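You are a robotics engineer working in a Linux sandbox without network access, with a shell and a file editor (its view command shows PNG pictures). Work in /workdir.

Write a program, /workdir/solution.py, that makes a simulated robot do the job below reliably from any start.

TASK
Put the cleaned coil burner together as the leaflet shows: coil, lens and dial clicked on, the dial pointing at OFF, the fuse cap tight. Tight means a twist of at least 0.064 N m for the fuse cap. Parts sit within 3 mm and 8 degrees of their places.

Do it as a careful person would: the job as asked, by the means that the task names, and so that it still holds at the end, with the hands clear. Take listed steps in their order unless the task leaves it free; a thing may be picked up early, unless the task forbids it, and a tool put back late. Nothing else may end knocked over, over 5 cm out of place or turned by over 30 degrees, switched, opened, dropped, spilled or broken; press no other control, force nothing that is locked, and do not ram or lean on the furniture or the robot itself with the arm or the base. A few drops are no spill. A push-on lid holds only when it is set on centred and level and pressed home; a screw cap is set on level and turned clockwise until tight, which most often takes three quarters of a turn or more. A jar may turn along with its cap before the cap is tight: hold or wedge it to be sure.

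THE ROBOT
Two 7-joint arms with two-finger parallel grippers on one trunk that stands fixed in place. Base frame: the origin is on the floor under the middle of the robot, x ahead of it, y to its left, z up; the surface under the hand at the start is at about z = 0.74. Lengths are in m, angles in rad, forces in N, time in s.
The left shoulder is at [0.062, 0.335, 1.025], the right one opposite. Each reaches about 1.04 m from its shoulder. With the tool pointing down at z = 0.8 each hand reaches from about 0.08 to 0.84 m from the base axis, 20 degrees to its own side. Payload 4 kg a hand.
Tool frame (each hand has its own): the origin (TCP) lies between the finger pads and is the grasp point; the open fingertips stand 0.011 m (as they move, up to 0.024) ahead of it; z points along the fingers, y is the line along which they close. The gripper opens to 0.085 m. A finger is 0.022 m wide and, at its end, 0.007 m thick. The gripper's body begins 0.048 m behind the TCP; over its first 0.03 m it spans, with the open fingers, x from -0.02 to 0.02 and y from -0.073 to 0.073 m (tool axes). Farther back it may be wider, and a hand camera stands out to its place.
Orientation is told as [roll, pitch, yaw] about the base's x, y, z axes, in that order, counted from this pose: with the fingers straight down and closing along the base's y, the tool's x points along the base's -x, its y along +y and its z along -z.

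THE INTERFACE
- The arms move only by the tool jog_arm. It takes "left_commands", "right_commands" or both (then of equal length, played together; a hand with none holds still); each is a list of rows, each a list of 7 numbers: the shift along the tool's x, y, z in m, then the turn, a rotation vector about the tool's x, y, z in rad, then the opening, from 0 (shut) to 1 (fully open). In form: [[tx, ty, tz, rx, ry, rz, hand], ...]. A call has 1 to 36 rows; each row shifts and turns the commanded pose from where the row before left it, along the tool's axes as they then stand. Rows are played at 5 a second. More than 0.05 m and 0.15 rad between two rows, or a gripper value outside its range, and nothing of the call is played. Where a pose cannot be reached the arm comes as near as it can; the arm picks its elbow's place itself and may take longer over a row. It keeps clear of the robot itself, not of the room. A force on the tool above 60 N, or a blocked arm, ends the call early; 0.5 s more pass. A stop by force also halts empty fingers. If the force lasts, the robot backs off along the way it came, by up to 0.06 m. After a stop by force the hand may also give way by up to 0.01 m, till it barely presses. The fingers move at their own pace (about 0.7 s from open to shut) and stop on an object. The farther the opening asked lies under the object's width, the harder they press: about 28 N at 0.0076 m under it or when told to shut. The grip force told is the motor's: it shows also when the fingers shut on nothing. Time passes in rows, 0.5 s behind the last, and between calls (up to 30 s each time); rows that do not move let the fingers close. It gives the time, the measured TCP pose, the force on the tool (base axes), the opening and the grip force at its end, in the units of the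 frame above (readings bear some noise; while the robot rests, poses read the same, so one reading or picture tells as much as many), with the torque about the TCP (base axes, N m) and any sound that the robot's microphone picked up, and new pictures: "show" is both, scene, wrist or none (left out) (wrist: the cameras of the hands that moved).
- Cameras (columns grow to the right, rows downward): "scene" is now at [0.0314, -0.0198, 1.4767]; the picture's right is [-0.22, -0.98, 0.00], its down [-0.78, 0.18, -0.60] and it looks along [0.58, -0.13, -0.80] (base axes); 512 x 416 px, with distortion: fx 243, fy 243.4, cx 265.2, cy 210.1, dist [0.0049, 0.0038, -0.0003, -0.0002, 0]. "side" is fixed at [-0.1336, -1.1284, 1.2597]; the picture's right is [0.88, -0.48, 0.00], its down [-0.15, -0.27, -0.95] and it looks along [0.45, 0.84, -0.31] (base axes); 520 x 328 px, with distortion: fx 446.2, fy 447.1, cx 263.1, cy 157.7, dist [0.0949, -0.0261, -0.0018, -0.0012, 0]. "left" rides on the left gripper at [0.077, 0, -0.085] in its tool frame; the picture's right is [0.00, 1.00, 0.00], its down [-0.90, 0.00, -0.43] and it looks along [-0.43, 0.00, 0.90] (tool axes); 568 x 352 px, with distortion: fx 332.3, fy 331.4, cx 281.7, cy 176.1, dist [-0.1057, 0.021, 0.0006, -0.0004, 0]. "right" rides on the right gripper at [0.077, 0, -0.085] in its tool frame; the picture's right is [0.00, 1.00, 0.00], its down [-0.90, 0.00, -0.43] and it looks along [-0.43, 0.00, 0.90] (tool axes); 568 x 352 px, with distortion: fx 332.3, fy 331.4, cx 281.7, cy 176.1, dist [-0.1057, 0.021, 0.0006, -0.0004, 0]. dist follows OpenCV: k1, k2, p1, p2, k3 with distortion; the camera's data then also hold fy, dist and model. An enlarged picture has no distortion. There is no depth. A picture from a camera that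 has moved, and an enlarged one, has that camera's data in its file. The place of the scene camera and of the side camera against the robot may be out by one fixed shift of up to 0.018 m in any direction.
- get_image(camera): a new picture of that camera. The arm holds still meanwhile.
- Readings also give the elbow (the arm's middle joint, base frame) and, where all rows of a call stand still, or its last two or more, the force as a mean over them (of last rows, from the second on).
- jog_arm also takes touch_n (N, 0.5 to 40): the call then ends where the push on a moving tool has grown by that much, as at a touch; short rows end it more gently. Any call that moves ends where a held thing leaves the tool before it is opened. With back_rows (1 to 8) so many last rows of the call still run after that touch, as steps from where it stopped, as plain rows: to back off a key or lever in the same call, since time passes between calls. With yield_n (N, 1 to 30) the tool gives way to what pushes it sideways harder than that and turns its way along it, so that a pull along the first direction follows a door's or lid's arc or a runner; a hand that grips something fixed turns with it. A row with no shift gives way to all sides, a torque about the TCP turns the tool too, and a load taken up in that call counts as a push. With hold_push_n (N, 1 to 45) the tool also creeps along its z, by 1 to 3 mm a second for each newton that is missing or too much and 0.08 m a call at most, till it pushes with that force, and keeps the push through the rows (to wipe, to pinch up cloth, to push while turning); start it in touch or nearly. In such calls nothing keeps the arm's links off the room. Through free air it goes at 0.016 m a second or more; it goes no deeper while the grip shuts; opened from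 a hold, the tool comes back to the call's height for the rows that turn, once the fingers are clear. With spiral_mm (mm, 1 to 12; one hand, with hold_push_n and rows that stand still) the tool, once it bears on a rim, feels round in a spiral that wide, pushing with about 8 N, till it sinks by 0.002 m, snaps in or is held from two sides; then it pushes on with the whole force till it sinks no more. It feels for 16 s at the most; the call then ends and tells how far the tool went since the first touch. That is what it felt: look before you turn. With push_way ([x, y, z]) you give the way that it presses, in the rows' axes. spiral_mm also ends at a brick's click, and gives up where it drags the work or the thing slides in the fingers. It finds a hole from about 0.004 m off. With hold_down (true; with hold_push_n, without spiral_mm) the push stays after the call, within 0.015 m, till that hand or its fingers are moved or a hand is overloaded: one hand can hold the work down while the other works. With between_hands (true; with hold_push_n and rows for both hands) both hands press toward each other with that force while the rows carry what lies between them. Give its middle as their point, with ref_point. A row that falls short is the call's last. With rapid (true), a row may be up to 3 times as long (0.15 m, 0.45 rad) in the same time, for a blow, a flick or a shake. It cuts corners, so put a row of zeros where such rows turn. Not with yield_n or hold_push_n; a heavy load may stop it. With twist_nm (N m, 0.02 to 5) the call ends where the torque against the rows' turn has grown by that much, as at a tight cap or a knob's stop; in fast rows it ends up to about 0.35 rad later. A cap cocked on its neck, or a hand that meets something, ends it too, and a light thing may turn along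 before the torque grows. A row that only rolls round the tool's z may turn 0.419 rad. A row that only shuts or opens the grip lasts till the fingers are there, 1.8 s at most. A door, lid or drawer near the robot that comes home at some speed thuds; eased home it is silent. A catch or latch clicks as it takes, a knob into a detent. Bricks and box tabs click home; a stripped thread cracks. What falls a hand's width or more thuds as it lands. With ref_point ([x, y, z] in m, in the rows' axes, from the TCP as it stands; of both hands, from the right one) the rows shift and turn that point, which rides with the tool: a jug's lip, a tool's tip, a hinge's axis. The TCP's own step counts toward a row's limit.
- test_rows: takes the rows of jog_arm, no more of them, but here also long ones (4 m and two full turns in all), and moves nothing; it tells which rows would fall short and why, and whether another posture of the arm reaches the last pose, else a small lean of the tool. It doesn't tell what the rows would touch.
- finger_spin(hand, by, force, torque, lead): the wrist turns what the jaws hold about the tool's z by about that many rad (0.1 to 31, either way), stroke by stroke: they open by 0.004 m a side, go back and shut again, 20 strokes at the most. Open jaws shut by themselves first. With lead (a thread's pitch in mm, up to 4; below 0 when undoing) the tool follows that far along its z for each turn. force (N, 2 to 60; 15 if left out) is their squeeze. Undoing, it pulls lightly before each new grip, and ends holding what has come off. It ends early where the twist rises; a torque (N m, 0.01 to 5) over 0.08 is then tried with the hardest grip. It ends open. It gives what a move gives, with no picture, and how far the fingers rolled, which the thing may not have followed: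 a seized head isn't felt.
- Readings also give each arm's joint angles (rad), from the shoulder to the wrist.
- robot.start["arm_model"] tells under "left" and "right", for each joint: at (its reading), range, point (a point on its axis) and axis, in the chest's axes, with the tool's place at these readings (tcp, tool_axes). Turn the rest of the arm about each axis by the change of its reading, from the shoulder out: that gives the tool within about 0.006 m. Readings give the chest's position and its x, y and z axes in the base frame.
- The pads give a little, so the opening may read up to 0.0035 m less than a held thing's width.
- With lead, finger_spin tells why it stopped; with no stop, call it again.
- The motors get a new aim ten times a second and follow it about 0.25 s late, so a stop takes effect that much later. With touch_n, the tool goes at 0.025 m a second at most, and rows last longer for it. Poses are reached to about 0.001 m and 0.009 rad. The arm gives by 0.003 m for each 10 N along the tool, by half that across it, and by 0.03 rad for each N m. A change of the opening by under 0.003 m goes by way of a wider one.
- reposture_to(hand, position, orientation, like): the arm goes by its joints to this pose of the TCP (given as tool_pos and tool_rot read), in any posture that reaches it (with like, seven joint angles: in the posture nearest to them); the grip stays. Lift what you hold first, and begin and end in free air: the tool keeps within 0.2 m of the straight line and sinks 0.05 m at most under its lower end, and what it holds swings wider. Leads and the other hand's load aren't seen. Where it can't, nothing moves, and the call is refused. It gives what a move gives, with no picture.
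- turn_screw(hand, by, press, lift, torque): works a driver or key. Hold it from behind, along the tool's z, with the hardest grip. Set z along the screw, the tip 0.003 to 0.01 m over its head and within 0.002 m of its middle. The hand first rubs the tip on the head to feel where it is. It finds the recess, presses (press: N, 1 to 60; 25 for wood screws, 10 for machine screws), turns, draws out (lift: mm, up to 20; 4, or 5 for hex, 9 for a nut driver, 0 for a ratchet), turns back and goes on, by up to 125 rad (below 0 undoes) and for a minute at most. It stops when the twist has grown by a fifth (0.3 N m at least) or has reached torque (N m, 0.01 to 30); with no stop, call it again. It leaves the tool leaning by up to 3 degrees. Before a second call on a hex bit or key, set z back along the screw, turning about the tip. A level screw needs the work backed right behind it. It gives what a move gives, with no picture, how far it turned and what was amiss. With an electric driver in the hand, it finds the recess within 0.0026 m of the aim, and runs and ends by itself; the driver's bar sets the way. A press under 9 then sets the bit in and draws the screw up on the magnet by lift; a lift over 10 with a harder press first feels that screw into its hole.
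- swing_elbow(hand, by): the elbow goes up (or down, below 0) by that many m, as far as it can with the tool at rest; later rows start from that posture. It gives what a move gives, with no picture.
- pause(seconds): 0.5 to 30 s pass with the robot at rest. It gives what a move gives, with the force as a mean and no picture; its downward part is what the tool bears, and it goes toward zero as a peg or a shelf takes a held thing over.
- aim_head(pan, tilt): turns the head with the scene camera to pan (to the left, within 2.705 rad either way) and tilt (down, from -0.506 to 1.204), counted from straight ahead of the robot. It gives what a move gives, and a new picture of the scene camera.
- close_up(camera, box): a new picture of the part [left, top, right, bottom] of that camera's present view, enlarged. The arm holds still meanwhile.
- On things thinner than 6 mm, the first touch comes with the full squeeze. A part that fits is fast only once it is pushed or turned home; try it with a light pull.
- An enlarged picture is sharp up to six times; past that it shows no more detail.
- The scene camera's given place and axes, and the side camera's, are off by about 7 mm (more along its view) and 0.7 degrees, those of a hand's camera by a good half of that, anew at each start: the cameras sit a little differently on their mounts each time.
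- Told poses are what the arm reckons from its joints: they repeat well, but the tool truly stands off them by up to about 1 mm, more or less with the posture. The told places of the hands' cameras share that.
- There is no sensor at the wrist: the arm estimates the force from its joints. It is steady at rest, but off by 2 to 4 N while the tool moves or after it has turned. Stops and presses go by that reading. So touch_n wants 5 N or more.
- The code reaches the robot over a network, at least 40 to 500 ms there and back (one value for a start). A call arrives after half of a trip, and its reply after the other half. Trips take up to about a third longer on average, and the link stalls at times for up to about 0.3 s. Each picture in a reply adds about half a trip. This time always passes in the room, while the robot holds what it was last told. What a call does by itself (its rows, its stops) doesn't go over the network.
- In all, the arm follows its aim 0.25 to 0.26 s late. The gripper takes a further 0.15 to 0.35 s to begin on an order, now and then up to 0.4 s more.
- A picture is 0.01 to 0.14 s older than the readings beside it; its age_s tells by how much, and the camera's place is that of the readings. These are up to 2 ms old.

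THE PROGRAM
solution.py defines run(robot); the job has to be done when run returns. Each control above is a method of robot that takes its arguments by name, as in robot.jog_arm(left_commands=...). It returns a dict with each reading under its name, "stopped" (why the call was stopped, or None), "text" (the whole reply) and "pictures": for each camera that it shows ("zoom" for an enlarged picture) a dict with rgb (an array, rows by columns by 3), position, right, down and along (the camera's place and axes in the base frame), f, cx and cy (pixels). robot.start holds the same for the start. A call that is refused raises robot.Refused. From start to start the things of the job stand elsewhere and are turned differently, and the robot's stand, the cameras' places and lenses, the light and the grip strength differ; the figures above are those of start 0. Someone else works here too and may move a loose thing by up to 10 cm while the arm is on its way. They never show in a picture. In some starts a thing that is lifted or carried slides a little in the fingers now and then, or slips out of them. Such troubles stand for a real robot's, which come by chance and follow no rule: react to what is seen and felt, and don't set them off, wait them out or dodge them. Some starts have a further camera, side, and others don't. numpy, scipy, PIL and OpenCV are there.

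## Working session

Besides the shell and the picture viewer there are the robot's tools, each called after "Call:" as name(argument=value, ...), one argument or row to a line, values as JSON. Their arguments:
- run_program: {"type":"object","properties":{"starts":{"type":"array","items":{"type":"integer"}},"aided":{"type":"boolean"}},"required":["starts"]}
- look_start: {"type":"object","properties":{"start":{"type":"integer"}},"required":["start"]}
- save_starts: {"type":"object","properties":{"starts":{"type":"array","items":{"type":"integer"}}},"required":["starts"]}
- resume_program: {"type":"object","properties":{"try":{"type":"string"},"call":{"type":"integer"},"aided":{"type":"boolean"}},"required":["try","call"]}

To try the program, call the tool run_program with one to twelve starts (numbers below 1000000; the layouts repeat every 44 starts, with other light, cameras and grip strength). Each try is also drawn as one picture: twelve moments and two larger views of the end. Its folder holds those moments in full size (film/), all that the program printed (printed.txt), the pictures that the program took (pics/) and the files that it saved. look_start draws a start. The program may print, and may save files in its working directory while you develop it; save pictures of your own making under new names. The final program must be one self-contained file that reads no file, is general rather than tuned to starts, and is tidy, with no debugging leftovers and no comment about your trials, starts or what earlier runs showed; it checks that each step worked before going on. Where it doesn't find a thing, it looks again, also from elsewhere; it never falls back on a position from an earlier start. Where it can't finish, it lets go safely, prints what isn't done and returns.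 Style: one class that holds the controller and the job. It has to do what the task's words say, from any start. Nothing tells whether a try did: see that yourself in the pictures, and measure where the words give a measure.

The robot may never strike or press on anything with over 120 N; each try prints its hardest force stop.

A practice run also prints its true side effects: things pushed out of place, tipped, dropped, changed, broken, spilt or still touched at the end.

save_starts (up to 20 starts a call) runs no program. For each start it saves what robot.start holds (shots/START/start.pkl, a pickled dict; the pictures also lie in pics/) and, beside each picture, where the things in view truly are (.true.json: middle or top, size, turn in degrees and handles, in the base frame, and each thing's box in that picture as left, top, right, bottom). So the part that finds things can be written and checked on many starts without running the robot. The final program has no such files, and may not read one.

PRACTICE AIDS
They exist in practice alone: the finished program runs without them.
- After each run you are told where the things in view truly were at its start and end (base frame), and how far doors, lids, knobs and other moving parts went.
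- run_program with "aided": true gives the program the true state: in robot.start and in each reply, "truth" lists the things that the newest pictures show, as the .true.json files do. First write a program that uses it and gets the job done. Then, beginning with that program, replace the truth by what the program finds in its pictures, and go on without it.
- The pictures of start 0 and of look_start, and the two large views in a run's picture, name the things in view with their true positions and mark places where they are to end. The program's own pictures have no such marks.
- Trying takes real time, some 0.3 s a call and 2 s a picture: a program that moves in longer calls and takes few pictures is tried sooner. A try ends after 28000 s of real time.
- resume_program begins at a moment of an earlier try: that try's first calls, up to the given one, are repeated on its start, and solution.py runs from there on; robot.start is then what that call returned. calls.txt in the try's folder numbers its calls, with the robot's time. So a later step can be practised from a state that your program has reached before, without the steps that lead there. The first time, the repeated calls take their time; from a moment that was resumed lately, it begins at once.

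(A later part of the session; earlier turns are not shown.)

```bash
cd /workdir && cat src/e_job.py
```

```text
    # -- choosing a grip

    def obstacles(self, part):
        """Points on all known things but the part."""
        clouds = [carry(self.burner, BURNER.body)]
        for other in PARTS + (STAND,):
            if other.name in self.fitted and other is not part:
                clouds.append(carry(self.burner @ other.seat, other.body))
            elif other.name in self.places and other is not part:
                clouds.append(carry(self.places[other.name], other.body))
        return np.vstack(clouds)

    def board_edge(self, part, pose):
        """Points where the board's edge may be, if the part lies on the table beside the board."""
        body = carry(inverse(self.burner) @ pose, part.body)
        if body[:, 2].min() > -6 * MM or 0.1 < tilt(pose) < 1.4:
            return np.empty((0, 3))
        middle = body.mean(axis=0) * [1, 1, 0]
        axis = np.argmax(np.abs(middle))
        inward = -np.sign(middle[axis]) * np.eye(3)[axis]
        beside = frame(np.column_stack([inward, np.cross(Z, inward), Z]), middle + inward * np.ptp(body[:, axis]) / 2)
        return carry(self.burner @ beside, sheet(3, 15, -40, 40, 0))

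    def laid_down(self, part, pose, obstacles):
        """(cost, pose) for the part, lying as it is posed, at every heading on clear places beside the burner."""
        def cost(spot):
            room = np.linalg.norm((obstacles - spot)[:, :2], axis=1).min() - part.size
            return np.linalg.norm(spot - self.places[part.name][:3, 3]) + excess(room, 0.04, 0.005)

        grounded = shift(Z * (self.ground - lowest(part, pose))) @ pose
        nudges = np.array(list(product((-0.02, 0.02), (-0.02, 0.02), (0,))))
        spots = [min(carry(self.burner, nudges + (x, y, 0)), key=cost) for x in (-0.12, 0.03) for y in (0.19, -0.19)]
        return [(price, goal) for price, spot in zip(map(cost, spots), spots)
                for goal in spins(grounded, part.middle, spot)]

    def seats(self, part):
        if part is TRAY:
            return [(0, self.burner @ TRAY_MOUTH)]
        above = shift(Z * (part.enough + 3 * MM - part.seat[2, 3]))
        return [(0, self.burner @ above @ part.seat @ twin) for twin in part.twins]

    def upright_moves(self, part, pose, obstacles):
        """(cost, grip, its width, poses to take it as, costed poses to bring it to, whether those are on its seat)"""
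        takes = [pose @ twin for twin in part.twins]
        for cost, grip in top_grips(part, part.yaws, part.leans):
            yield cost, grip, part.width, takes, self.seats(part), True
        if part is not FUSE and not self.on_seat(part, pose):
            squared = [(price, goal) for price, goal in self.laid_down(part, self.burner, obstacles)[::2]
                       if len(takes) > 1 or abs(heading(inverse(self.burner) @ goal)) < 0.1]
            for cost, grip in top_grips(part, {*part.yaws, -part.yaws[0]}, LEANS):
                yield cost + 1.4, grip, part.width, takes, squared, False

    def toppled_moves(self, part, pose, obstacles):
        """The same for a toppled part: tipping it towards its foot, or laying it where that can be done."""
        lying, width = tilt(pose) < 135 * DEG, part.width
        for take in (pose, pose @ end_over_end(part.height)) if part is FUSE else (pose,):
            foot = np.arctan2(-take[1, 2], -take[0, 2]) if lying else 0.0
            pitches = (-0.15,) if part is FUSE else (-0.48, -0.25, 0) if lying else (-0.48,)
            for yaw, pitch in product((foot,) if lying else around(12), pitches):
                tipped = turn(bearing(yaw + np.pi / 2) * min(tilt(take), LOWEST_LEAN - pitch)) @ take
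                goals = self.seats(part) if part is FUSE else self.laid_down(part, tipped, obstacles)
                yield pitch - pitches[0], side_grip(part, take, yaw, pitch, width), width, [take], goals, part is FUSE
            next_grip = side_grip(part, take, foot, pitches[0], width)
            goals = [(price + strain("right", goal @ next_grip)
                      + crowding(goal @ next_grip, width + 2 * JAW_GAP, obstacles, self.ground), goal)
                     for price, goal in self.laid_down(part, take, obstacles)]
            for angle, pitch in product(around(4 if lying else 8), (0,) if part is FUSE else (0, -0.25)):
                span = part.height if lying and abs(np.sin(angle)) > 0.5 else width
                grip = side_grip(part, take, foot + angle, pitch, span)
                yield 2 - pitch + (span != width) / 2, grip, span, [take], goals, False

    def lifted(self, part, tool, grip):
        """The tool raised until the part in it clears the burner."""
        rise = self.ground + max(0.08, part.entry + 0.012) - lowest(part, tool @ inverse(grip))
        return shift(Z * max(rise, 0.005)) @ tool

    def plan(self, part):
        """Chooses hand, grip and destination, avoiding grips that have failed."""
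        pose = self.places[part.name]
        obstacles = self.obstacles(part)
        nearby = np.vstack([obstacles, self.board_edge(part, pose)])
        moves = self.upright_moves if upright(pose) else self.toppled_moves
        plans = []

        def risk(tool, opening):
            return (crowding(tool, opening, nearby, lowest(part, pose)) + 0.5 * abs(tool[2, 1])
                    + 10 * overreach(inverse(self.burner) @ tool, opening)
                    + sum(likeness(tool, old) for old in self.failed_grips))

        def ranked(choices, hand, grip, before):
            roll = level_roll(hand, before)
            return sorted(((price + strain(hand, at @ grip) + strain(hand, self.lifted(part, at @ grip, grip))
                            + 0.02 * abs(level_roll(hand, at @ grip) - roll), at) for price, at in choices),
                          key=lambda choice: choice[0])

        for cost, grip, width, takes, goals, to_seat in moves(part, pose, obstacles):
            if sum(plan.cost < cost for plan in plans) >= 12:
                continue
            picks = [(risk(take @ grip, width + JAW_GAP), take) for take in takes]
            puts = [(price + crowding(goal @ grip, width + 0.008, obstacles, self.ground), goal)
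                    for price, goal in goals]
            for hand in HANDS:
                pick_cost, take = ranked(picks, hand, grip, self.tool_of(hand))[0]
                for put_cost, goal in ranked(puts, hand, grip, take @ grip)[:1 if upright(pose) else 6]:
                    plans.append(SimpleNamespace(
                        cost=cost + pick_cost + put_cost + 0.3 * (hand != self.hand),
                        part=part, hand=hand, grip=grip, width=width, origin=take, goal=goal, to_seat=to_seat))
        for plan in sorted((plan for plan in plans if plan.cost < 10), key=lambda plan: plan.cost)[:30]:
            pick, put = plan.origin @ plan.grip, plan.goal @ plan.grip
            over_pick, over_put = (self.lifted(part, tool, plan.grip) for tool in (pick, put))
            self.use(plan.hand)
            if self.can_pass(over_pick, pick, over_pick, over_put, put):
                return plan
        raise RuntimeError("no grip on it is within reach")

    # -- taking and leaving

    @property
    def load(self):
        """The pose of the held part."""
        return self.tool @ inverse(self.held.grip)

    def hover(self, tool):
        """Comes down from above to a pose just over something."""
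        self.move(self.raised(self.tool, 0.13), self.raised(tool, 0.13), self.raised(tool, 0.1), settle=0)
        if self.advance(tool[:3, 3] - self.tool[:3, 3], step=5 * MM) > 4 * MM:
            raise RuntimeError("the hand met something on its way down")
        self.align(tool, MM)

    def pick(self, plan):
        """Looks once more from just above the part and grips it; False if that look calls for another plan."""
        part, tool = plan.part, plan.origin @ plan.grip
        back = unit(Z - tool[2, 1] * tool[:3, 1])
        depth = carry(plan.origin, part.body)[:, 2].max() - fingertips(tool, plan.width)[:, 2].min()
        standoff = shift(back * (min(depth, 0.03) + 0.01))
        self.failed_grips.append(tool)
        self.jaw[self.hand] = plan.width + JAW_GAP
        self.hover(standoff @ tool)
        seen = self.sight_part(part, plan.origin)
        if apart(part, seen, plan.origin) > 6 * MM or not same_way_up(part, seen, plan.origin):
            self.failed_grips.pop()
            return False
        plan.origin = shift(carry(seen, part.middle) - carry(plan.origin, part.middle)) @ plan.origin
        tool = plan.origin @ plan.grip
        self.align(standoff @ tool, MM)
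        beyond = 2 * MM * (not upright(plan.origin))
        left = self.advance(-back * (dot(self.tool[:3, 3] - tool[:3, 3], back) + beyond), step=4 * MM) - beyond
        if left > 3 * MM:
            raise RuntimeError("the fingers met something on their way down")
        if self.reading["stopped"]:
            self.move(shift(back * 0.6 * MM) @ self.tool, settle=1)
        self.set_jaw(0)
        if abs(self.opening - plan.width) > 2 * MM:
            raise RuntimeError("the fingers did not close on its grip")
        plan.grip = inverse(plan.origin) @ self.tool @ shift(Y * (inverse(self.tool) @ tool)[1, 3])
        self.held = plan
        self.failed_grips.pop()
        return True

    def sight_part(self, part, pose):
        """Measures from close by how a part lies, and notes it."""
        self.play([STILL])
        seen, sureness, guise = best_guise(part, measure, pose, self.picture_of(part, pose), 2.5 * MM)
        if sureness < (0.65 if part.rolls else 0.5):
            again = best_guise(part, recognise, pose, self.picture_of(part, pose, 0.02))
            if again[1] > max(0.62, sureness):
                seen, sureness, guise = again
        if sureness < 0.5:
            raise RuntimeError("it no longer lies where it was seen")
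        self.places[part.name] = self.places[guise.name] = seen
        return seen

    def carry_to(self, goal, height):
        """Carries the held part clear over everything, to a height above the goal pose."""
        part, grip = self.held.part, self.held.grip
        over = self.lifted(part, goal @ grip, grip)
        self.move(self.lifted(part, self.tool, grip), over, step=0.02, settle=1)
        self.sight_grip()
        tool = shift(Z * height) @ goal @ self.held.grip
        self.align(shift(Z * max(0, over[2, 3] - tool[2, 3])) @ tool, 2 * MM)
        if self.advance(Z * min(0, tool[2, 3] - self.tool[2, 3]), step=5 * MM) > 4 * MM:
            raise RuntimeError("something is in its way")

    def sight_grip(self):
        """Measures how the held part sits between the fingers now."""
        part = self.held.part
        view = self.picture_of(part, self.load)
        pose, share = pose_in_grip(part, self.held.width, view.tool @ inverse(self.held.grip), view)
        if share < 0.2 or self.opening < self.held.width - 3 * MM:
            raise RuntimeError("it does not sit right in the fingers")
        if share > 0.45 and (self.held.to_seat or not part.rolls):
            self.held.grip = inverse(pose) @ view.tool

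    def sight_burner(self):
        view = self.picture_of(BURNER, self.burner, 0.003)
        pose, share = fit(BURNER.model, self.burner, [view], LEVEL / 4, 2.5 * MM)
        if share < 0.3:
            raise RuntimeError("the burner is not where it was")
        self.places[BURNER.name] = pose

    def release(self):
        if self.held:
            self.places[self.held.part.name] = self.load
        self.held, self.snapped = None, False
        if self.jaw[self.hand] < self.opening + MM:
            self.set_jaw(self.opening + 0.008 * (self.jaw[self.hand] == 0))
        self.move(self.raised(shift(Z * 0.01) @ self.tool), step=0.02, settle=0)

    def set_down(self, goal):
        self.carry_to(goal, 0.008)
        self.advance(-Z * 0.025)
        self.release()
        if tilt(self.tool) < 140 * DEG:
            self.use(None)

    def let_go(self):
        """After trouble: puts a part that is still held back where it was taken, and lifts the hand."""
        if self.hand is None:
            return
        try:
            if self.held and self.opening > 2 * MM and not self.on_seat(self.held.part, self.load):
                part, grip = self.held.part, self.held.grip
                self.draw_out()
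                self.move(self.lifted(part, self.tool, grip), self.lifted(part, self.held.origin @ grip, grip))
                self.advance(Z * (lowest(part, self.held.origin) - lowest(part, self.load) - MM), step=4 * MM)
        except (RuntimeError, self.robot.Refused):
            pass
        try:
            self.release()
        except RuntimeError:
            self.use(None)

    # -- fitting

    def on_seat(self, part, pose):
        """Whether the part is well onto its way in, so that it only needs pushing or turning home."""
        off = inverse(self.burner @ part.seat) @ pose
        if len(part.twins) == 1 and abs(heading(off)) > 6 * DEG:
            return False
        if part is TRAY:
            return tilt(off) < 3 * DEG and np.all(np.abs(off[:3, 3]) < [4 * MM, 0.108, 4 * MM])
        return (tilt(off) < (8 if part.rolls else 2.5) * DEG and np.linalg.norm(off[:2, 3]) < 3 * MM
                and off[2, 3] + part.seat[2, 3] < (part.entry - 2 * MM if part.clicks else part.enough))

    def lower_on(self):
        """Centres the held part over its seat, lowers it and presses it home."""
        part = self.held.part
        twin = turn(Z * heading(inverse(self.burner) @ self.held.goal))
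        over = shift(Z * (part.entry + 5 * MM - part.seat[2, 3])) @ part.seat @ twin

        def height():
            return lowest(part, inverse(self.burner) @ self.load)

        started = self.on_seat(part, self.load)
        if not started:
            self.carry_to(self.burner @ over, 0)
        for attempt in range(3):
            if attempt or not started:
                self.move(self.burner @ over @ self.held.grip, step=0.02, settle=3)
                self.sight_burner()
                self.sight_grip()
                self.align(self.burner @ over @ self.held.grip)
            for force in (11, 22) if part.clicks else (11,):
                self.advance(Z * (part.seat[2, 3] - force * 0.4 * MM - height()), force, 2 * MM)
            if attempt and (part.clicks or part.rolls) and not self.snapped and height() > part.enough:
                self.play([STILL] * 6, hold_push_n=12, spiral_mm=4, push_way=(-self.tool[2, :3]).tolist())
            if part.clicks and not self.snapped and height() < part.enough:
                self.sight_grip()
                if height() < part.enough and (attempt or not started):
                    raise RuntimeError("no click was heard")
            if self.snapped or height() < part.enough:
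                return
        raise RuntimeError("it would not go down onto its seat")

    def draw_out(self):
        """Pulls the held tray back until it is clear of its slot."""
        if self.held.part is TRAY:
            end = carry(self.load, TRAY_END)
            if self.over_burner(end + self.burner[:3, 1] * 5 * MM) and end[2] < self.ground + 0.03:
                self.advance(-self.load[:3, 1] * (carry(inverse(self.burner), end)[1] + 0.092), step=5 * MM)

    def slide_in(self):
        """Feeds the held tray into its slot, watching that the burner is not pushed along instead."""
        if not self.on_seat(TRAY, self.load):
            self.draw_out()
            self.carry_to(self.burner @ TRAY_MOUTH, 0)
            if not any(self.enter_slot(rise * MM) for rise in (0, 2)):
                raise RuntimeError("it would not go into its slot")
        for short in (0.09, 0.065, 0.03, -1.5 * MM):
            travel = -short - (inverse(self.burner @ TRAY.seat) @ self.load)[1, 3]
            if travel > 0 and not self.push_tray(travel):
                raise RuntimeError("it sticks in its slot")

    def level_tray(self):
        """Rests the tray on the board before its slot and grips it anew, so that it is level in the fingers."""
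        mouth = self.burner @ TRAY_MOUTH
        flat = shift(Z * (self.ground - mouth[2, 3])) @ mouth
        self.move(mouth @ self.held.grip, step=0.01)
        self.advance(-Z * (TRAY.entry + 5 * MM))
        self.set_jaw(TRAY.width + 6 * MM)
        self.align(flat @ top_grip(TRAY, TRAY.yaws[0], np.pi - tilt(self.tool)), MM)
        self.set_jaw(0)
        pose, share = fit(TRAY.model, flat, [self.picture_of(TRAY, flat)], SLIDING, 3 * MM)
        if share < 0.4 or abs(self.opening - TRAY.width) > 2 * MM:
            raise RuntimeError("it does not sit right in the fingers")
        self.held.grip, self.held.origin = inverse(pose) @ self.tool, pose

    def enter_slot(self, rise):
        """Brings the tray's far end up to the slot, correcting its place on the way, and pushes it a little in."""
        self.level_tray()
        mouth = self.burner @ TRAY_MOUTH @ shift(Z * rise)
        self.align(mouth @ self.held.grip)
        for nearer in (2 * MM, 4 * MM, 6 * MM):
            self.move(shift(carry(mouth, TRAY_END + Y * nearer) - carry(self.load, TRAY_END)) @ self.tool)
        return self.push_tray(0.015)

    def push_tray(self, travel):
        """Pushes the tray inward; False if the head's camera sees the burner go along."""
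        expected = (self.burner, self.head_sighting)
        before = self.burner_from_head()
        if all(apart(BURNER, before, pose) > 8 * MM for pose in expected):
            raise RuntimeError("the burner is not where it was")
        aside = carry(inverse(self.burner @ TRAY.seat) @ self.load, TRAY.middle)[0]
        self.advance(self.burner[:3, :3] @ [np.clip(-aside, -MM, MM), travel, 0], step=5 * MM)
        slid = self.burner_from_head()[:3, 3] - before[:3, 3]
        if dot(slid, self.burner[:3, 1]) < 3.5 * MM:
            return True
        self.places[BURNER.name] = shift(slid) @ self.burner
        return False

    def screw_down(self):
        """Turns the cap that stands on the holder until it takes the full torque."""
        for turns in range(5):
            grip = shift(Z * max(0, 4.5 * MM - turns * CAP_PITCH) + Z * 2 * MM) @ top_grip(CAP, 0)
            point = (self.burner @ CAP.seat @ grip)[:3, 3]
            if not turns:
                self.jaw[self.hand] = CAP.width + JAW_GAP
                tool = hand_pose(point, arm_bearing(self.hand, hand_pose(point, 0)) + np.pi + 1.2)
                self.move(self.raised(self.tool), self.raised(tool), shift(Z * 0.025) @ tool)
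                self.sight_burner()
                self.align(shift(Z * 0.025) @ tool, MM)
                if self.advance(Z * (point[2] - self.tool[2, 3]), step=4 * MM) > 4 * MM:
                    raise RuntimeError("the fingers met something on their way down")
            self.align(hand_pose((self.burner @ CAP.seat @ grip)[:3, 3], hand_yaw(self.tool)))
            reply = self.act("finger_spin", hand=self.hand, by=7.0, force=15, torque=CAP_TORQUE, lead=CAP_PITCH / MM)
            self.jaw[self.hand] = self.opening
            if reply["stopped"]:
                break
        self.release()
        if "torque asked for" not in (reply["stopped"] or ""):
            raise RuntimeError("it did not come tight")

    def seen_on_seat(self, part):
        """The part's pose if a picture shows it on its seat or on its way there, else None."""
        guesses = [self.burner @ part.seat @ shift(step) for step in part.way]
        view = self.picture_of(part, guesses[len(guesses) * 2 // 3], 0.025 if part is TRAY else 0.012)
        fits = [fit(part.fitted, guess, [view], SEATED, 2.5 * MM) for guess in guesses]
        best = max(share for _, share in fits)
        pose = with_true_spin(part, next(pose for pose, share in fits if share >= 0.9 * best), view)
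        return pose if best > (0.45 if part is COIL else 0.6) and self.on_seat(part, pose) else None

    def is_home(self, part, pose):
        if pose is None or not self.on_seat(part, pose):
            return False
        off = carry(inverse(self.burner @ part.seat) @ pose, part.middle) - part.middle
        return np.linalg.norm(off[:2] if part is TRAY else off) < 2.5 * MM

    def check_seats(self, parts):
        """Looks at the parts' seats, if need be from two sides; returns the pose of each part or None."""
        self.jaw[self.hand] = FULL_OPENING
        poses = [None] * len(parts)
        for side in (0, 2.2):
            if not all(map(self.is_home, parts, poses)):
                self.look_at(carry(self.burner, [-0.025, -0.015, 0.05]), 0.26, side)
                self.sight_burner()
                for i, part in enumerate(parts):
                    pose = poses[i] if self.is_home(part, poses[i]) else self.seen_on_seat(part)
                    poses[i] = poses[i] if pose is None else pose
        return poses

    def try_to_fit(self, part):
        """One go at a part. False if it was only turned or moved, to be gripped better the next time."""
        left_on_seat = part.name in self.places and self.on_seat(part, self.places[part.name])
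        pose = self.check_seats([part])[0] if left_on_seat and self.hand else None
        self.places[part.name] = pose = self.locate(part) if pose is None else pose
        if part.clicks or not (self.on_seat if part is CAP else self.is_home)(part, pose):
            if not any(self.pick(self.plan(part)) for _ in range(3)):
                raise RuntimeError("the pictures disagree on how it lies")
            if not self.held.to_seat:
                self.draw_out()
                self.set_down(self.held.goal)
                return False
            if part is TRAY:
                self.slide_in()
            else:
                self.lower_on()
            self.release()
            self.places[part.name] = self.burner @ part.seat
        if part is CAP:
            self.screw_down()
        if not self.is_home(part, self.check_seats([part])[0]):
            raise RuntimeError("it is not seen on its seat")
        return True

    def install(self, part):
        self.troubles, self.failed_grips = 0, []
        for _ in range(14):
            try:
                if self.troubles:
                    self.locate(BURNER)
                if self.try_to_fit(part):
                    self.fitted.append(part.name)
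                    return
            except (RuntimeError, self.robot.Refused) as trouble:
                print(f"The {part.name}: {trouble}.")
                self.troubles += 1
                self.let_go()
        raise LookupError(f"no way was found to fit the {part.name}")

    def assemble(self):
        try:
            self.get_bearings()
            for part in PARTS:
                self.install(part)
            in_view = [RING, COIL, TRAY, DIAL, LENS]
            for part, pose in zip(in_view, self.check_seats(in_view)):
                if not self.is_home(part, pose):
                    self.fitted.remove(part.name)
                    self.install(part)
        except (LookupError, RuntimeError, self.robot.Refused) as trouble:
            print(f"Stopped: {trouble}.")
        try:
            self.use(None)
        except (RuntimeError, self.robot.Refused) as trouble:
            print(f"The hand stays above the table: {trouble}.")
        missing = [part.name for part in PARTS if part.name not in self.fitted]
        print("Not fitted: " + ", ".join(missing) + "." if missing else "The burner is assembled.")


def run(robot):
    BurnerAssembly(robot).assemble()
```

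```bash
cd /workdir && cat dev/cfg.py dev/only.py dev/drop.py; cat tools/g.sh tools/b.sh tools/ov.py tools/v1.py; tools/g.sh 024_start66 coil | cut -c1-220 | tail -40
```

```text
ONLY={}; DROP={}; BIAS={}; SEED=1
SLIP={n:'bowl ring coil tray' for n in (64,65,66,67,68,70,71)}
SLIP.update({72:'dial lens fuse cap',73:'dial lens fuse cap',74:'dial lens fuse cap'})

# dev: fit only some parts, chosen by start number
N=int(os.getcwd().rsplit('start',1)[1].split('_')[0].split('/')[0])
_inst=BurnerAssembly.install
def w(self,part):
    if part.name.split()[-1] in ONLY.get(N,ONLY.get(None,'bowl ring coil tray dial lens fuse cap')).split(): _inst(self,part)
BurnerAssembly.install=w
_cs=BurnerAssembly.check_seats
BurnerAssembly.check_seats=lambda s,parts: _cs(s,parts) if len(parts)==1 else []

# dev: lose a part on purpose to practise recovery. DROP={start:{part:[(x,y,height,lean),...]}} in the burner's frame
_carry=BurnerAssembly.carry_to
def w(self,goal,height):
    todo=DROP.get(N,{}).get(self.held.part.name.split()[-1])
    if not todo: return _carry(self,goal,height)
    x,y,h,lean=todo.pop(0); part,grip=self.held.part,self.held.grip
    spot=carry(self.burner,[x,y,0])
    yaw=hand_yaw(self.tool) if abs(lean)<.5 else -1.3
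    tool=hand_pose(spot,yaw,lean); tool=shift((spot-carry(tool@inverse(grip),part.middle))*[1,1,0]+Z*(self.ground+h-lowest(part,tool@inverse(grip))))@tool
    self.move(self.lifted(part,self.tool,grip),self.lifted(part,tool,grip),tool,step=.02)
    self.set_jaw(self.opening+.012); self.play([STILL]*3)
    self.places[part.name]=self.load; self.held=None
    self.move(self.raised(self.tool)); trace('  DROPPED',part.name)
    raise RuntimeError('dropped on purpose')
BurnerAssembly.carry_to=w
_strain=strain
def strain(hand,pose): return _strain(hand,pose)+(2 if hand=='left' and STATE.right else 0)
_plan=BurnerAssembly.plan
def w(self,part):
    STATE.right=bool(DROP.get(N,{}).get(part.name.split()[-1]))
    try: return _plan(self,part)
    finally: STATE.right=False
BurnerAssembly.plan=w; STATE.right=False
# slip: each part once, at a random moment of its carry
_carry2=BurnerAssembly.carry_to; RNG=np.random.default_rng(N+SEED); SLIPPED=set()
def w(self,goal,height):
    part,grip=self.held.part,self.held.grip
    if part.name.split()[-1] not in SLIP.get(N,'') or part.name in SLIPPED: return _carry2(self,goal,height)
    SLIPPED.add(part.name)
    rows=self.rows_to([self.lifted(part,self.tool,grip),self.lifted(part,goal@grip,grip)],.02,.14)
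    k=int(len(rows)*RNG.uniform(.3,1.05)); self.play(rows[:k]); self.set_jaw(self.opening+.005); self.set_jaw(0)
    trace('  DROPPED',part.name,k,len(rows))
    raise RuntimeError('slipped on purpose')
BurnerAssembly.carry_to=w
#!/bin/sh
# g.sh run part [tags] : tagged lines of one part
awk '/^[0-9]/{n=$1} /^  /{print n,$0}' runs/$1/trace.txt | grep -E "^[0-9]+ +(${3:-REC|HOVER|PLAN|PRINT|GRIP|LOWERED|SITS|DROPPED|TRUTH})" | grep -E "$2" | sed -E 's/ +/ /g; s/TRUTH/T/; s/, /,/g; s/(REC|HOVER|GRIP|SITS) [0-9]+/\1/; s/ [0-9.]+s$//; s/(heat|heating|crumb|lamp|drip|trim) //' | cut -c1-${W:-150}
#!/bin/sh
cd /workdir; cat src/[a-z]_*.py dev/spy.py "$@" > solution.py; python3 -m pyflakes solution.py 2>/dev/null | grep -v redefinition; python3 -c "import ast;ast.parse(open('/workdir/solution.py').read())"; date
import sys,pickle,glob,os
sys.path.insert(0,'/workdir/tools')
from mont import mont
exec(''.join(open(f).read() for f in sorted(glob.glob('/workdir/src/[a-z]_*.py'))))
np.set_printoptions(precision=2,suppress=True,linewidth=200)
def ps(T): return f"[{T[0,3]*1000:.1f} {T[1,3]*1000:.1f} {T[2,3]*1000:.1f} h{heading(T)/DEG:.1f} t{tilt(T)/DEG:.1f}]"
def loadall(f):
    out=[]
    with open(f,'rb') as fh:
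        while True:
            try: out.append(pickle.load(fh))
            except EOFError: return out
def fits(run): return loadall(f'/workdir/runs/{run}/fits.pkl')
def view(run,d):
    rgb=cv2.imread(f'/workdir/runs/{run}/views/{d["n"]}.png')[:,:,::-1]
    v=make_view(dict(rgb=rgb,f=d['f'],cx=d['centre'][0],cy=d['centre'][1]),d['pose']); vars(v).update(d); return v
def draw(v,model,pose,im=None,col=(0,255,0)):
    im=np.ascontiguousarray(v.rgb[:,:,::-1].astype(np.uint8)) if im is None else im
    e=outline(model,pose,v.pose[:3,3]); p=project(v,e.point[in_sight(v,e.point)])[0]
    for x,y in p: im[int(round(y)),int(round(x))]=col
    return im
def log(run): return loadall(f'/workdir/runs/{run}/log.pkl')
_view=view
def view(run,d):
    v=_view(run,d)
    if v.mask.ndim==1 or v.mask.shape[1]==1: v.mask=cv2.imdecode(v.mask,0)
    return v
BY={p.name:p for p in PARTS+(BURNER,)}
def tr(e,name): return e['truth'].get({'burner':'coil burner'}.get(name,name))
def crop(v,pt,r,size=200):
    p,d=project(v,np.array(pt,float)); R=v.f*r/d; M=np.array([[size/2/R,0,size/2-p[0]*size/2/R],[0,size/2/R,size/2-p[1]*size/2/R]])
    return cv2.warpAffine(np.ascontiguousarray(v.rgb[:,:,::-1].astype(np.uint8)),M,(size,size),flags=cv2.INTER_CUBIC)
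def terr(e,T):
    part=BY[e['part']]; t=tr(e,part.name)
    if t is None: return np.zeros(3)*np.nan
    return (carry(T,part.middle+(np.array([-2.3,-1.2,.5])*MM if part is COIL else 0))-t['centre'])*1000
def runs(pat): return sorted(os.path.basename(p) for p in glob.glob('/workdir/runs/'+pat))
# v1.py run:n run:n ...  -> v/a.png with the fitted outline
exec(open('/workdir/tools/ov.py').read())
ims=[]; L={}
for a in sys.argv[1:]:
    run,n=a.split(':'); L.setdefault(run,log(run))
    es=[e for e in L[run] if e['view']['n']==int(n) and 'out' in e]
    if es: e=es[-1]; v=view(run,e['view']); p=BY[e['part']]; im=draw(v,{'grip':p.model,'sits':p.fitted}.get(e['kind'],p.model if upright(e['out'][0]) else p.model),e['out'][0])
    else: im=cv2.imread(f'/workdir/runs/{run}/views/{n}.png')
    im=cv2.resize(im,(568,352)) if im.shape[1]!=568 else im
    cv2.putText(im,a,(4,14),0,.45,(0,255,255)); ims.append(im)
if len(ims)%2 and len(ims)>1: ims.append(ims[0]*0)
cv2.imwrite('/workdir/v/a.png',np.vstack([np.hstack(ims[i:i+2]) for i in range(0,len(ims),2)]))
185 REC coil [527.3 -47.4 823.1 h113.9 t14.4] 0.27 err(-14.6 93.8 37.7 t54 h115)
186 REC coil [560.0 -92.5 811.8 h-51.4 t0.0] 0.26 err(9.9 49.9 27.3 t54 h-50)
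187 REC coil [556.4 -92.7 822.3 h-53.0 t24.2] 0.26 err(9.8 52.0 37.9 t54 h-52)
190 REC coil [218.3 -326.9 773.8 h-84.4 t0.0] 0.24 err(-331.1 -182.8 -10.7 t54 h-83)
191 REC coil [305.6 -294.7 767.4 h76.1 t22.8] 0.19 err(-243.6 -154.7 -17.1 t54 h77)
192 REC coil [296.8 -263.2 749.3 h120.5 t0.0] 0.23 err(-247.1 -122.0 -35.2 t54 h122)
199 REC coil [663.8 96.3 769.5 h-5.6 t20.1] 0.26 err(115.8 233.6 -15.8 t54 h-5)
200 REC coil [645.6 156.8 777.4 h58.0 t36.3] 0.24 err(104.5 296.1 -9.0 t54 h59)
201 REC coil [658.1 100.7 749.3 h-152.3 t0.0] 0.24 err(112.1 245.7 -35.2 t54 h-151)
204 REC coil [433.2 12.5 775.5 h139.1 t29.0] 0.16 err(-111.2 159.1 -10.0 t54 h140)
205 REC coil [475.8 27.8 775.3 h-29.3 t27.6] 0.25 err(-77.4 171.8 -11.2 t54 h-28)
206 REC coil [223.0 41.7 760.6 h8.0 t17.4] 0.18 err(-328.2 183.1 -24.4 t54 h9)
207 REC coil [494.3 -59.0 804.0 h-10.6 t0.0] 0.29 err(-55.4 81.3 19.5 t54 h-10)
208 REC coil [495.0 -64.8 810.5 h34.9 t2.7] 0.34 err(-52.2 74.0 26.0 t54 h36)
209 REC coil [431.7 -86.8 799.0 h20.6 t0.0] 0.26 err(-116.7 52.3 14.5 t54 h22)
212 REC coil [527.4 -60.3 825.9 h93.6 t39.9] 0.37 err(-15.2 74.6 37.5 t54 h95)
213 REC coil [529.4 -65.1 826.8 h95.9 t21.0] 0.36 err(-14.1 71.8 40.7 t54 h97)
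214 REC coil [525.6 -62.0 806.3 h47.3 t0.0] 0.38 err(-21.4 76.8 21.8 t54 h48)
215 REC coil [548.3 -133.9 789.2 h-0.7 t34.7] 0.35 err(-1.0 0.9 1.7 t54 h0)
216 REC coil [549.3 -141.9 749.3 h177.9 t0.0] 0.34 err(4.7 2.2 -35.2 t54 h179)
217 REC coil [548.4 -133.5 789.2 h-0.9 t42.4] 0.42 err(-0.9 0.5 0.7 t54 h0)
224 REC coil [329.4 -339.1 759.1 h-55.5 t15.7] 0.21 err(-223.1 -197.2 -26.6 t54 h-54)
225 REC coil [303.2 -287.3 750.9 h74.3 t8.6] 0.17 err(-243.7 -148.5 -33.6 t54 h75)
226 REC coil [320.6 -345.3 752.1 h-59.3 t3.8] 0.21 err(-229.5 -203.1 -32.3 t54 h-58)
229 REC coil [539.4 -146.6 771.5 h4.8 t32.1] 0.26 err(-6.5 -2.6 -12.7 t54 h6)
230 REC coil [568.3 -209.7 776.3 h70.8 t26.8] 0.14 err(19.3 -67.5 -7.8 t54 h72)
231 REC coil [530.5 -124.2 756.0 h113.3 t10.3] 0.27 err(-12.0 16.3 -29.2 t54 h114)
232 REC coil [552.6 -146.1 808.8 h179.5 t0.0] 0.23 err(7.9 -1.9 24.3 t54 h-180)
233 REC coil [470.2 -119.2 799.2 h-89.9 t0.0] 0.22 err(-79.0 25.0 14.7 t54 h-89)
240 REC coil [225.0 222.1 742.2 h-86.0 t13.0] 0.27 err(-323.6 368.2 -42.8 t54 h-85)
241 REC coil [230.4 242.1 749.3 h-90.1 t0.0] 0.23 err(-318.8 386.4 -35.2 t54 h-89)
242 REC coil [229.8 89.6 749.3 h88.9 t0.0] 0.21 err(-315.0 229.2 -35.2 t54 h90)
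245 REC coil [650.0 162.2 765.2 h38.0 t14.3] 0.19 err(104.7 301.9 -19.3 t54 h39)
246 REC coil [529.7 84.4 749.3 h-160.8 t0.0] 0.20 err(-15.9 229.3 -35.2 t54 h-160)
247 REC coil [664.5 257.6 739.3 h-129.6 t0.0] 0.21 err(117.3 402.8 -45.2 t54 h-129)
248 REC coil [448.3 23.9 792.1 h-90.9 t0.0] 0.19 err(-100.9 168.2 7.6 t54 h-90)
249 REC coil [490.2 16.6 821.9 h134.8 t0.0] 0.19 err(-53.7 158.5 37.4 t54 h136)
250 REC coil [422.8 19.9 794.9 h-179.9 t0.0] 0.21 err(-121.9 164.1 10.4 t54 h-179)
250 PRINT Stopped: the coil is nowhere to be seen.
254 PRINT Not fitted: coil,crumb tray,heat dial,lamp lens,fuse,fuse cap.
```

```bash
cd /workdir && tools/g.sh 024_start66 coil | cut -c1-160 | head -24; echo; tools/g.sh 024_start67 coil | cut -c1-160 | head -30; cat dev/spy.py; cat tools/t8.py tools/t9.py tools/t2.py
```

```text
138 REC coil [565.7 -209.3 750.0 h-6.0 t0.0] 0.94 err(-1.8 -0.3 -0.5 t0 h-0)
139 PLAN coil right cost 0.30 seat True yaw -1.68 tilt 0.00 yaw -1.57 tilt 0.00
143 HOVER coil t0 0.95 err(-1.4 -0.1 -0.5 t0 h-0)
146 T coil [0.548,-0.138,0.839] -94.0 0 [0.83,0.849]
147 T coil [0.547,-0.142,0.794] -91.0 54 [0.743,0.845]
149 DROPPED coil 9 14
149 LOWERED coil [47.7 -90.6 79.8 h-3.5 t0.0] snap False
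149 PRINT The coil: slipped on purpose.
157 REC coil [542.8 -126.8 777.7 h164.5 t28.7] 0.28 err(-1.3 11.9 -7.3 t54 h165)
158 REC coil [537.3 -143.7 745.8 h-92.5 t21.3] 0.31 err(-11.0 -2.9 -38.3 t54 h-91)
159 REC coil [419.3 -16.5 769.5 h-110.1 t0.0] 0.17 err(-128.9 128.4 -15.0 t54 h-109)
160 REC coil [543.6 -55.6 840.5 h-24.2 t40.9] 0.40 err(-0.3 82.4 55.1 t54 h-23)
161 REC coil [549.4 -59.6 850.9 h149.6 t0.0] 0.35 err(5.5 83.1 66.4 t54 h151)
162 REC coil [542.5 -50.8 806.7 h-151.5 t0.0] 0.32 err(-3.6 94.3 22.2 t54 h-151)
165 REC coil [554.3 -153.2 746.5 h89.4 t5.4] 0.32 err(9.4 -14.4 -38.2 t54 h90)
166 REC coil [546.2 -141.8 774.1 h76.6 t25.9] 0.28 err(3.9 -4.9 -12.6 t54 h78)
167 REC coil [524.8 -47.5 825.5 h119.6 t9.7] 0.26 err(-18.1 92.5 40.4 t54 h121)
168 REC coil [540.9 -99.1 818.9 h109.8 t0.0] 0.27 err(-3.2 41.5 34.4 t54 h111)
169 REC coil [519.4 -69.4 824.1 h-103.0 t0.0] 0.29 err(-29.2 75.3 39.6 t54 h-102)
182 REC coil [541.2 -157.4 737.3 h-92.5 t16.0] 0.32 err(-7.3 -15.7 -46.8 t54 h-92)
183 REC coil [538.3 -125.4 778.7 h114.6 t29.7] 0.25 err(-6.0 10.7 -7.6 t54 h116)
184 REC coil [547.9 -129.8 791.3 h-0.3 t27.5] 0.27 err(-1.5 5.9 4.7 t54 h1)
185 REC coil [527.3 -47.4 823.1 h113.9 t14.4] 0.27 err(-14.6 93.8 37.7 t54 h115)
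186 REC coil [560.0 -92.5 811.8 h-51.4 t0.0] 0.26 err(9.9 49.9 27.3 t54 h-50)

134 REC coil [561.9 -229.1 750.8 h-121.0 t0.0] 0.95 err(-0.8 0.0 0.3 t0 h-0)
135 PLAN coil right cost 0.12 seat True yaw 2.60 tilt 0.00 yaw -1.57 tilt 0.00
139 HOVER coil t0 0.97 err(-0.7 0.6 0.3 t0 h0)
142 T coil [0.536,-0.068,0.839] -128.0 0 [0.83,0.849]
143 T coil [0.535,-0.074,0.817] -135.0 32 [0.768,0.866]
144 T coil [0.535,-0.078,0.812] -153.0 44 [0.754,0.87]
145 DROPPED coil 16 21
145 LOWERED coil [35.7 -72.6 80.1 h-37.8 t0.2] snap False
145 PRINT The coil: slipped on purpose.
145 T coil [0.536,-0.077,0.813] -145.0 40 [0.757,0.869]
146 T coil [0.537,-0.096,0.781] -148.0 45 [0.721,0.842]
153 REC coil [549.3 -3.0 842.8 h4.5 t0.0] 0.39 err(10.2 90.6 71.3 t45 h63)
154 REC coil [543.7 4.8 826.9 h82.7 t6.8] 0.30 err(8.7 97.1 55.0 t45 h141)
155 REC coil [536.0 -7.4 823.6 h-112.7 t0.0] 0.27 err(-2.2 91.6 52.1 t45 h-55)
156 REC coil [543.7 -82.6 763.3 h-123.1 t15.9] 0.36 err(5.8 13.8 -7.7 t45 h-65)
157 REC coil [539.7 -89.6 777.7 h-44.4 t40.2] 0.46 err(-0.0 0.6 4.4 t45 h14)
160 REC coil [520.6 5.3 837.4 h104.4 t12.2] 0.39 err(-13.9 101.7 66.1 t45 h162)
161 REC coil [520.5 1.8 831.5 h-112.9 t0.0] 0.32 err(-17.6 100.7 60.0 t45 h-55)
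162 REC coil [525.4 6.1 825.2 h-172.2 t0.0] 0.32 err(-9.6 104.6 53.7 t45 h-114)
163 REC coil [543.2 -100.5 754.6 h-61.7 t20.9] 0.36 err(1.8 -6.5 -17.6 t45 h-4)
164 REC coil [542.4 -78.2 750.1 h88.1 t0.0] 0.41 err(7.5 15.5 -21.4 t45 h146)
165 REC coil [544.3 -101.6 751.6 h-60.7 t21.5] 0.35 err(2.6 -7.6 -20.7 t45 h-3)
178 REC coil [539.9 -93.5 771.4 h-60.7 t23.4] 0.34 err(-1.2 -0.1 -0.8 t45 h-3)
179 REC coil [412.9 -206.1 775.3 h123.2 t25.4] 0.22 err(-125.3 -110.6 4.2 t45 h-179)
180 REC coil [522.9 1.2 828.2 h130.4 t11.6] 0.33 err(-10.6 98.7 56.5 t45 h-172)
181 REC coil [522.8 1.3 828.4 h130.2 t11.3] 0.33 err(-10.6 98.8 56.6 t45 h-172)
182 REC coil [527.5 -1.2 822.9 h-58.4 t0.0] 0.25 err(-12.5 95.6 51.4 t45 h-0)
185 REC coil [539.3 -93.2 770.6 h-60.5 t27.4] 0.34 err(-1.3 -0.5 -1.7 t45 h-3)
186 REC coil [541.1 -78.6 750.8 h83.7 t4.9] 0.41 err(5.5 14.3 -20.7 t45 h142)
187 REC coil [403.9 -249.4 750.1 h-150.8 t0.0] 0.19 err(-132.1 -150.3 -21.4 t45 h-93)

# ---- development logging
import pickle, builtins, traceback, sys, time, os
np.set_printoptions(precision=2,suppress=True,linewidth=200)
def trace(*a):
    with open('trace.txt','a') as f: builtins.print(*a,file=f)
def ps(T): return 'None' if T is None else f"[{T[0,3]*1000:.1f} {T[1,3]*1000:.1f} {T[2,3]*1000:.1f} h{heading(T)/DEG:.1f} t{tilt(T)/DEG:.1f}]"
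TRUTH={}; STATE=SimpleNamespace(n=0,k=0)
def terr(part,T):
    t=TRUTH.get({'burner':'coil burner'}.get(part.name,part.name))
    if t is None or T is None: return '-'
    m=part.middle+(np.array([-2.3,-2.2,.5])*MM if part is COIL else 0)
    e=(carry(T,m)-t['centre'])*1000
    return f"err({e[0]:.1f} {e[1]:.1f} {e[2]:.1f} t{t['tilt']}"+(f" h{wrap(heading(T)-(t['yaw']+90)*DEG)/DEG:.0f}" if part.headings>1 or part is DIAL else '')+')'
class Spy:
    def __init__(s,r): s.r=r; s.start=r.start; s.Refused=r.Refused; s.see(r.start); os.makedirs('views',exist_ok=True)
    def see(s,r):
        for t in r.get('truth') or []:
            o=TRUTH.get(t['name']); TRUTH[t['name']]=t
            if o and (np.abs(np.subtract(o['centre'],t['centre'])).max()>.0011 or abs(o.get('tilt',0)-t.get('tilt',0))>1 or abs(o.get('yaw',0)-t.get('yaw',0))>1): trace('      TRUTH',t['name'],t['centre'],t.get('yaw'),t.get('tilt'),t.get('foot_top_z'))
    def __getattr__(s,name):
        def f(**kw):
            who='<'.join(x.name for x in traceback.extract_stack()[::-1][1:10] if x.name not in('act','play','move','run','job','f','<module>','<lambda>','<listcomp>','<genexpr>','main','assemble','w','_run_code','_run_module_as_main'))[:30]
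            try: r=getattr(s.r,name)(**kw)
            except s.r.Refused as e: trace('REFUSED',name,str(kw)[:200],e); raise
            STATE.n+=1; s.see(r)
            h=kw.get('hand') or next((h for h in HANDS if h+'_commands' in kw),None) or getattr(s.__dict__.get('last'),'h',None)
            if h and h+'_tool_pos' in r:
                s.last=SimpleNamespace(h=h); STATE.k=max(STATE.k,r['left_elbow'][1])
                extra=[l for l in r['text'].split('\n') if not l.startswith(('left_','right_','chest','head','clock','left joints','right joints'))]
                o={k:v for k,v in kw.items() if 'commands' not in k and k not in('hand','position','orientation','like')}
                trace(STATE.n,who,f"t{r['clock']}",h[0],np.round(np.array(r[h+'_tool_pos'])*1000,1).tolist(),r[h+'_tool_rot'],'F',r[h+'_wrist_force'],'o',r[h+'_opening'],r[h+'_grasp_force'],'q',np.round(r[h+'_joint angles'],1)[2:].tolist()+[round(r[h+'_elbow'][1],2)],o or '',str(extra or r['stopped'] or '').replace("the force on the tool changed by as much as was asked; the commanded pose now lies on the row's line, as far along as the tool got",'TOUCH'))
            else: trace(STATE.n,who,name,kw.get('camera',''),r['text'][:300].replace('\n',' | ') if name=='test_rows' else '')
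            return r
        return f
_mv=make_view
def make_view(picture,pose):
    v=_mv(picture,pose); v.n=STATE.n; cv2.imwrite(f'views/{v.n}.png',np.asarray(picture['rgb'])[:,:,::-1]); return v
def vd(v): return {k:(cv2.imencode('.png',x)[1] if k=='mask' else x) for k,x in vars(v).items() if k not in('rgb','tones')}
def dump(kind,**kw):
    with open('log.pkl','ab') as f: pickle.dump(dict(kind=kind,n=STATE.n,truth=dict(TRUTH),**kw),f)
_bg=best_guise
def best_guise(part,method,guess,view,*a):
    t=time.time(); r=_bg(part,method,guess,view,*a); k='hover' if a else 'rec'
    trace('  '+k.upper(),view.n,part.name,ps(r[0]) if not a else f't{tilt(r[0])/DEG:.0f}',f'{r[1]:.2f}'+'S'*(r[2] is STAND),terr(part,r[0]),f'{time.time()-t:.1f}s'); dump(k,part=part.name,guess=guess,view=vd(view),out=r[:2]); return r
_cand=BurnerAssembly.candidates
def w(self,part,view,spot,radius,on_top=False):
    dump('cand',part=part.name,view=vd(view),spot=spot,radius=radius,places=dict(self.places)); return _cand(self,part,view,spot,radius,on_top)
BurnerAssembly.candidates=w
_dis=distinct
def distinct(part,found,count):
    r=_dis(part,found,count)
    if count<=4: trace('  CAND',part.name,*[f"{s:.2f} {terr(part,p)}" for s,p in r])
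    return r
_fit=fit; LAST=[]
def fit(model,pose,views,slack,reach=3*MM,axes=np.eye(3)):
    r=_fit(model,pose,views,slack,reach,axes); LAST.append((pose,views[0],r)); del LAST[:-40]; return r
def hook(name,after):
    g=getattr(BurnerAssembly,name)
    def w(self,*a,**k):
        LAST.clear(); r=None; t=time.time()
        try: r=g(self,*a,**k); return r
        finally:
            try: after(self,r,time.time()-t,*a)
            except Exception as e: trace('hook',name,repr(e))
    setattr(BurnerAssembly,name,w)
def h_grip(s,r,dt):
    p=s.held.part; e,v,o=LAST[0]; T=v.tool@inverse(s.held.grip); d=change_between(inverse(v.tool)@e,inverse(s.held.grip))*1000
    trace('  GRIP',v.n,p.name,f'{o[1]:.2f}/{max(x[2][1] for x in LAST):.2f}',np.round(d,1).tolist(),terr(p,T)); dump('grip',part=p.name,guess=e,view=vd(v),out=(T,o[1]))
def h_burner(s,r,dt):
    e,v,o=LAST[-1]; trace('  BURN',v.n,f'{o[1]:.2f}',terr(BURNER,o[0])); dump('burner',part='burner',guess=e,view=vd(v),out=o)
def h_sits(s,r,dt,p):
    e,v,o=next((x for x in LAST if x[2][0] is r),max(LAST,key=lambda x:x[2][1])); trace('  SITS',v.n,p.name,bool(s.is_home(p,r)),f'{o[1]:.2f}',ps(inverse(s.burner@p.seat)@o[0]),'seat',terr(p,s.burner@p.seat)); dump('sits',part=p.name,guess=s.burner@p.seat,view=vd(v),out=o)
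def h_plan(s,r,dt,p):
    trace('  PLAN',p.name,*([r.hand,f'cost {r.cost:.2f} seat {r.to_seat}']+[f'yaw {hand_yaw(T):.2f} tilt {np.pi-tilt(T):.2f}' for T in (r.origin@r.grip,r.goal@r.grip)] if r else ['none']),f'{dt:.1f}s')
hook('sight_grip',h_grip); hook('sight_burner',h_burner); hook('seen_on_seat',h_sits); hook('plan',h_plan)
HEAD=[]
def h_head(s,r,dt):
    HEAD.append((r,max(x[2][1] for x in LAST))); dump('head',part='burner',guess=s.burner,view=vd(LAST[0][1]),out=HEAD[-1])
hook('burner_from_head',h_head)
hook('push_tray',lambda s,r,dt,t: trace('  PUSH',f'{t*1000:.0f} {r} slid {(HEAD[-1][0]-HEAD[-2][0])[:2,3]*1000} {HEAD[-1][1]:.2f} off {apart(BURNER,HEAD[-2][0],s.burner)*1000:.1f}',terr(TRAY,s.load)))
hook('lower_on',lambda s,r,dt: trace('  LOWERED',s.held.part.name,ps(inverse(s.burner)@s.load),'snap',s.snapped))
def print(*a):
    trace('  PRINT',*a); builtins.print(*a)
    if sys.exc_info()[0] in (KeyError,IndexError): trace('  CRASH',traceback.format_exc())
def final():
    b=TRUTH.get('coil burner')
    if b:
        B=shift([*b['centre'][:2],b['foot_top_z'][0]])@turn(Z*(b['yaw']+90)*DEG)
        trace('  FINAL',*[p.name.split()[-1]+terr(p,B@p.seat)[3:] for p in PARTS],f"elbow {STATE.k-b['centre'][1]:.2f}")
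def run(robot):
    try: BurnerAssembly(Spy(robot)).assemble()
    except Exception: trace('  CRASH',traceback.format_exc()); raise
    final()
_sf=BurnerAssembly.sight_fingers
def w(self):
    r=_sf(self); trace('  CAL',self.hand,f'{r[1]:.2f}',change_between(np.eye(4),r[0])*1000); return r
BurnerAssembly.sight_fingers=w
# re-run recognise / measure on all logged true sightings
exec(open('/workdir/tools/ov.py').read())
from collections import defaultdict
S=defaultdict(list); F=defaultdict(list)
for run in runs(sys.argv[1]):
    cnt=defaultdict(int)
    for e in log(run):
        if e['kind'] not in('rec','hover') or (len(sys.argv)>2 and e['part'].split()[-1] not in sys.argv[2:]): continue
        p=BY[e['part']]; true=np.abs(terr(e,e['guess'])[:2]).max()<18
        cnt[p.name,true]+=1
        if cnt[p.name,true]>25 or p is BURNER: continue
        v=view(run,e['view'])
        if not v.levels: v.levels=[.75] if p is FUSE and upright(e['guess']) else [.75,.74]
        T,s,_=best_guise(p,recognise,e['guess'],v) if e['kind']=='rec' else best_guise(p,measure,e['guess'],v,2.5*MM)
        er=terr(e,T); (S if true else F)[p.name,e['kind']].append(s)
        if true and (np.abs(er).max()>2.5 or s<.7): print(run,v.n,e['kind'],p.name,f'{s:.2f}',er,round(tilt(T)/DEG),tr(e,p.name)['tilt'],f"was {e['out'][1]:.2f}",terr(e,e['out'][0]))
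for k in sorted(S): print(k,len(S[k]),np.percentile(S[k],[0,10,50]),'false',len(F[k]),np.sort(F[k])[-3:])
# rank of the true place among wrist-view candidates:  t9.py runglob part
exec(open('/workdir/tools/ov.py').read())
import time
class A(BurnerAssembly):
    def __init__(s): pass
for run in runs(sys.argv[1]):
    done=set(); out=[]
    for e in log(run):
        if e['kind']!='cand' or e['part'].split()[-1] not in sys.argv[2:] or 'tool' not in e['view'] or e['view']['n'] in done or len(done)>9: continue
        p=BY[e['part']]; t=tr(e,p.name)
        if t is None or np.abs(np.subtract(t['centre'],e['spot'])[:2]).max()>.14: continue
        done.add(e['view']['n']); v=view(run,e['view']); a=A(); a.places=e['places']; a.fitted=[q.name for q in PARTS if q.name in a.places and apart(q,a.places[q.name],a.burner@q.seat)<.003]
        if not in_sight(v,np.array([t['centre']]))[0]: continue
        top=t['foot_top_z'][0]>.79; t0=time.time()
        c=distinct(p,a.candidates(p,v,e['spot'],e['radius'],top),6)
        ok=[np.abs(terr(e,T)[:2]).max()<10 for s,T in c]
        out.append(f"{v.n}{'^'*top}t{t['tilt']}:"+(f"#{ok.index(True)} {c[ok.index(True)][0]:.2f}" if any(ok) else 'MISS')+f"/{max([s for (s,T),o in zip(c,ok) if not o],default=0):.2f}")
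    if out: print(run,*out,sep='  ')
# offline planner check on all saved layouts
exec(open('/workdir/tools/ov.py').read())
import json,time
def layout(n):
    T={}
    for f in glob.glob(f'/workdir/shots/{n}/pics/*.true.json'):
        for t in json.load(open(f))['things']: T[t['name']]=t
    P={}
    for p in PARTS+(BURNER,):
        t=T.get({'burner':'coil burner'}.get(p.name,p.name))
        if not t: continue
        R=turn(Z*(t['yaw']+90)*DEG*(p.headings>1 or p is DIAL))
        R=turn(-Y*t['tilt']*DEG)@R
        P[p.name]=shift(t['centre'])@R@shift(-p.middle)
    P.setdefault('fuse',P['burner']@shift([-.171,-.135,0]))
    return P
class A(BurnerAssembly):
    def __init__(s): s.fitted=[]; s.troubles=0; s.failed_grips=[]; s.hand='left'
    def tool_of(s,h): return parking_pose(h)
    def can_pass(s,*g): return True
    def use(s,h): pass
def show(r): return f"{r.part.name.split()[-1]}:{r.hand[0]}{r.cost:.1f}{'' if r.to_seat else '!'}"+''.join(f"({hand_yaw(T):.1f}"+(f",{np.pi-tilt(T):.1f})" if tilt(T)<3.1 else ')') for T in (r.origin@r.grip,r.goal@r.grip))
if __name__=='__main__':
  for n in range(20):
    if n==6: continue
    a=A(); a.places=layout(n); out=[]; t=time.time()
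    for p in PARTS:
        if p is COIL: a.hand='right'
        if p.name in a.places:
            try:
                r=a.plan(p); a.hand=r.hand
                if r.cost>.25: out.append(show(r))
            except RuntimeError: out.append(p.name+' NONE')
        a.fitted.append(p.name)
    print(n,*out,f'{time.time()-t:.0f}s')
```

```bash
cd /workdir && python3 tools/v1.py 024_start66:157 024_start66:184 024_start66:217 024_start67:157 024_start67:178 024_start67:165
```

```text
(no output)
```

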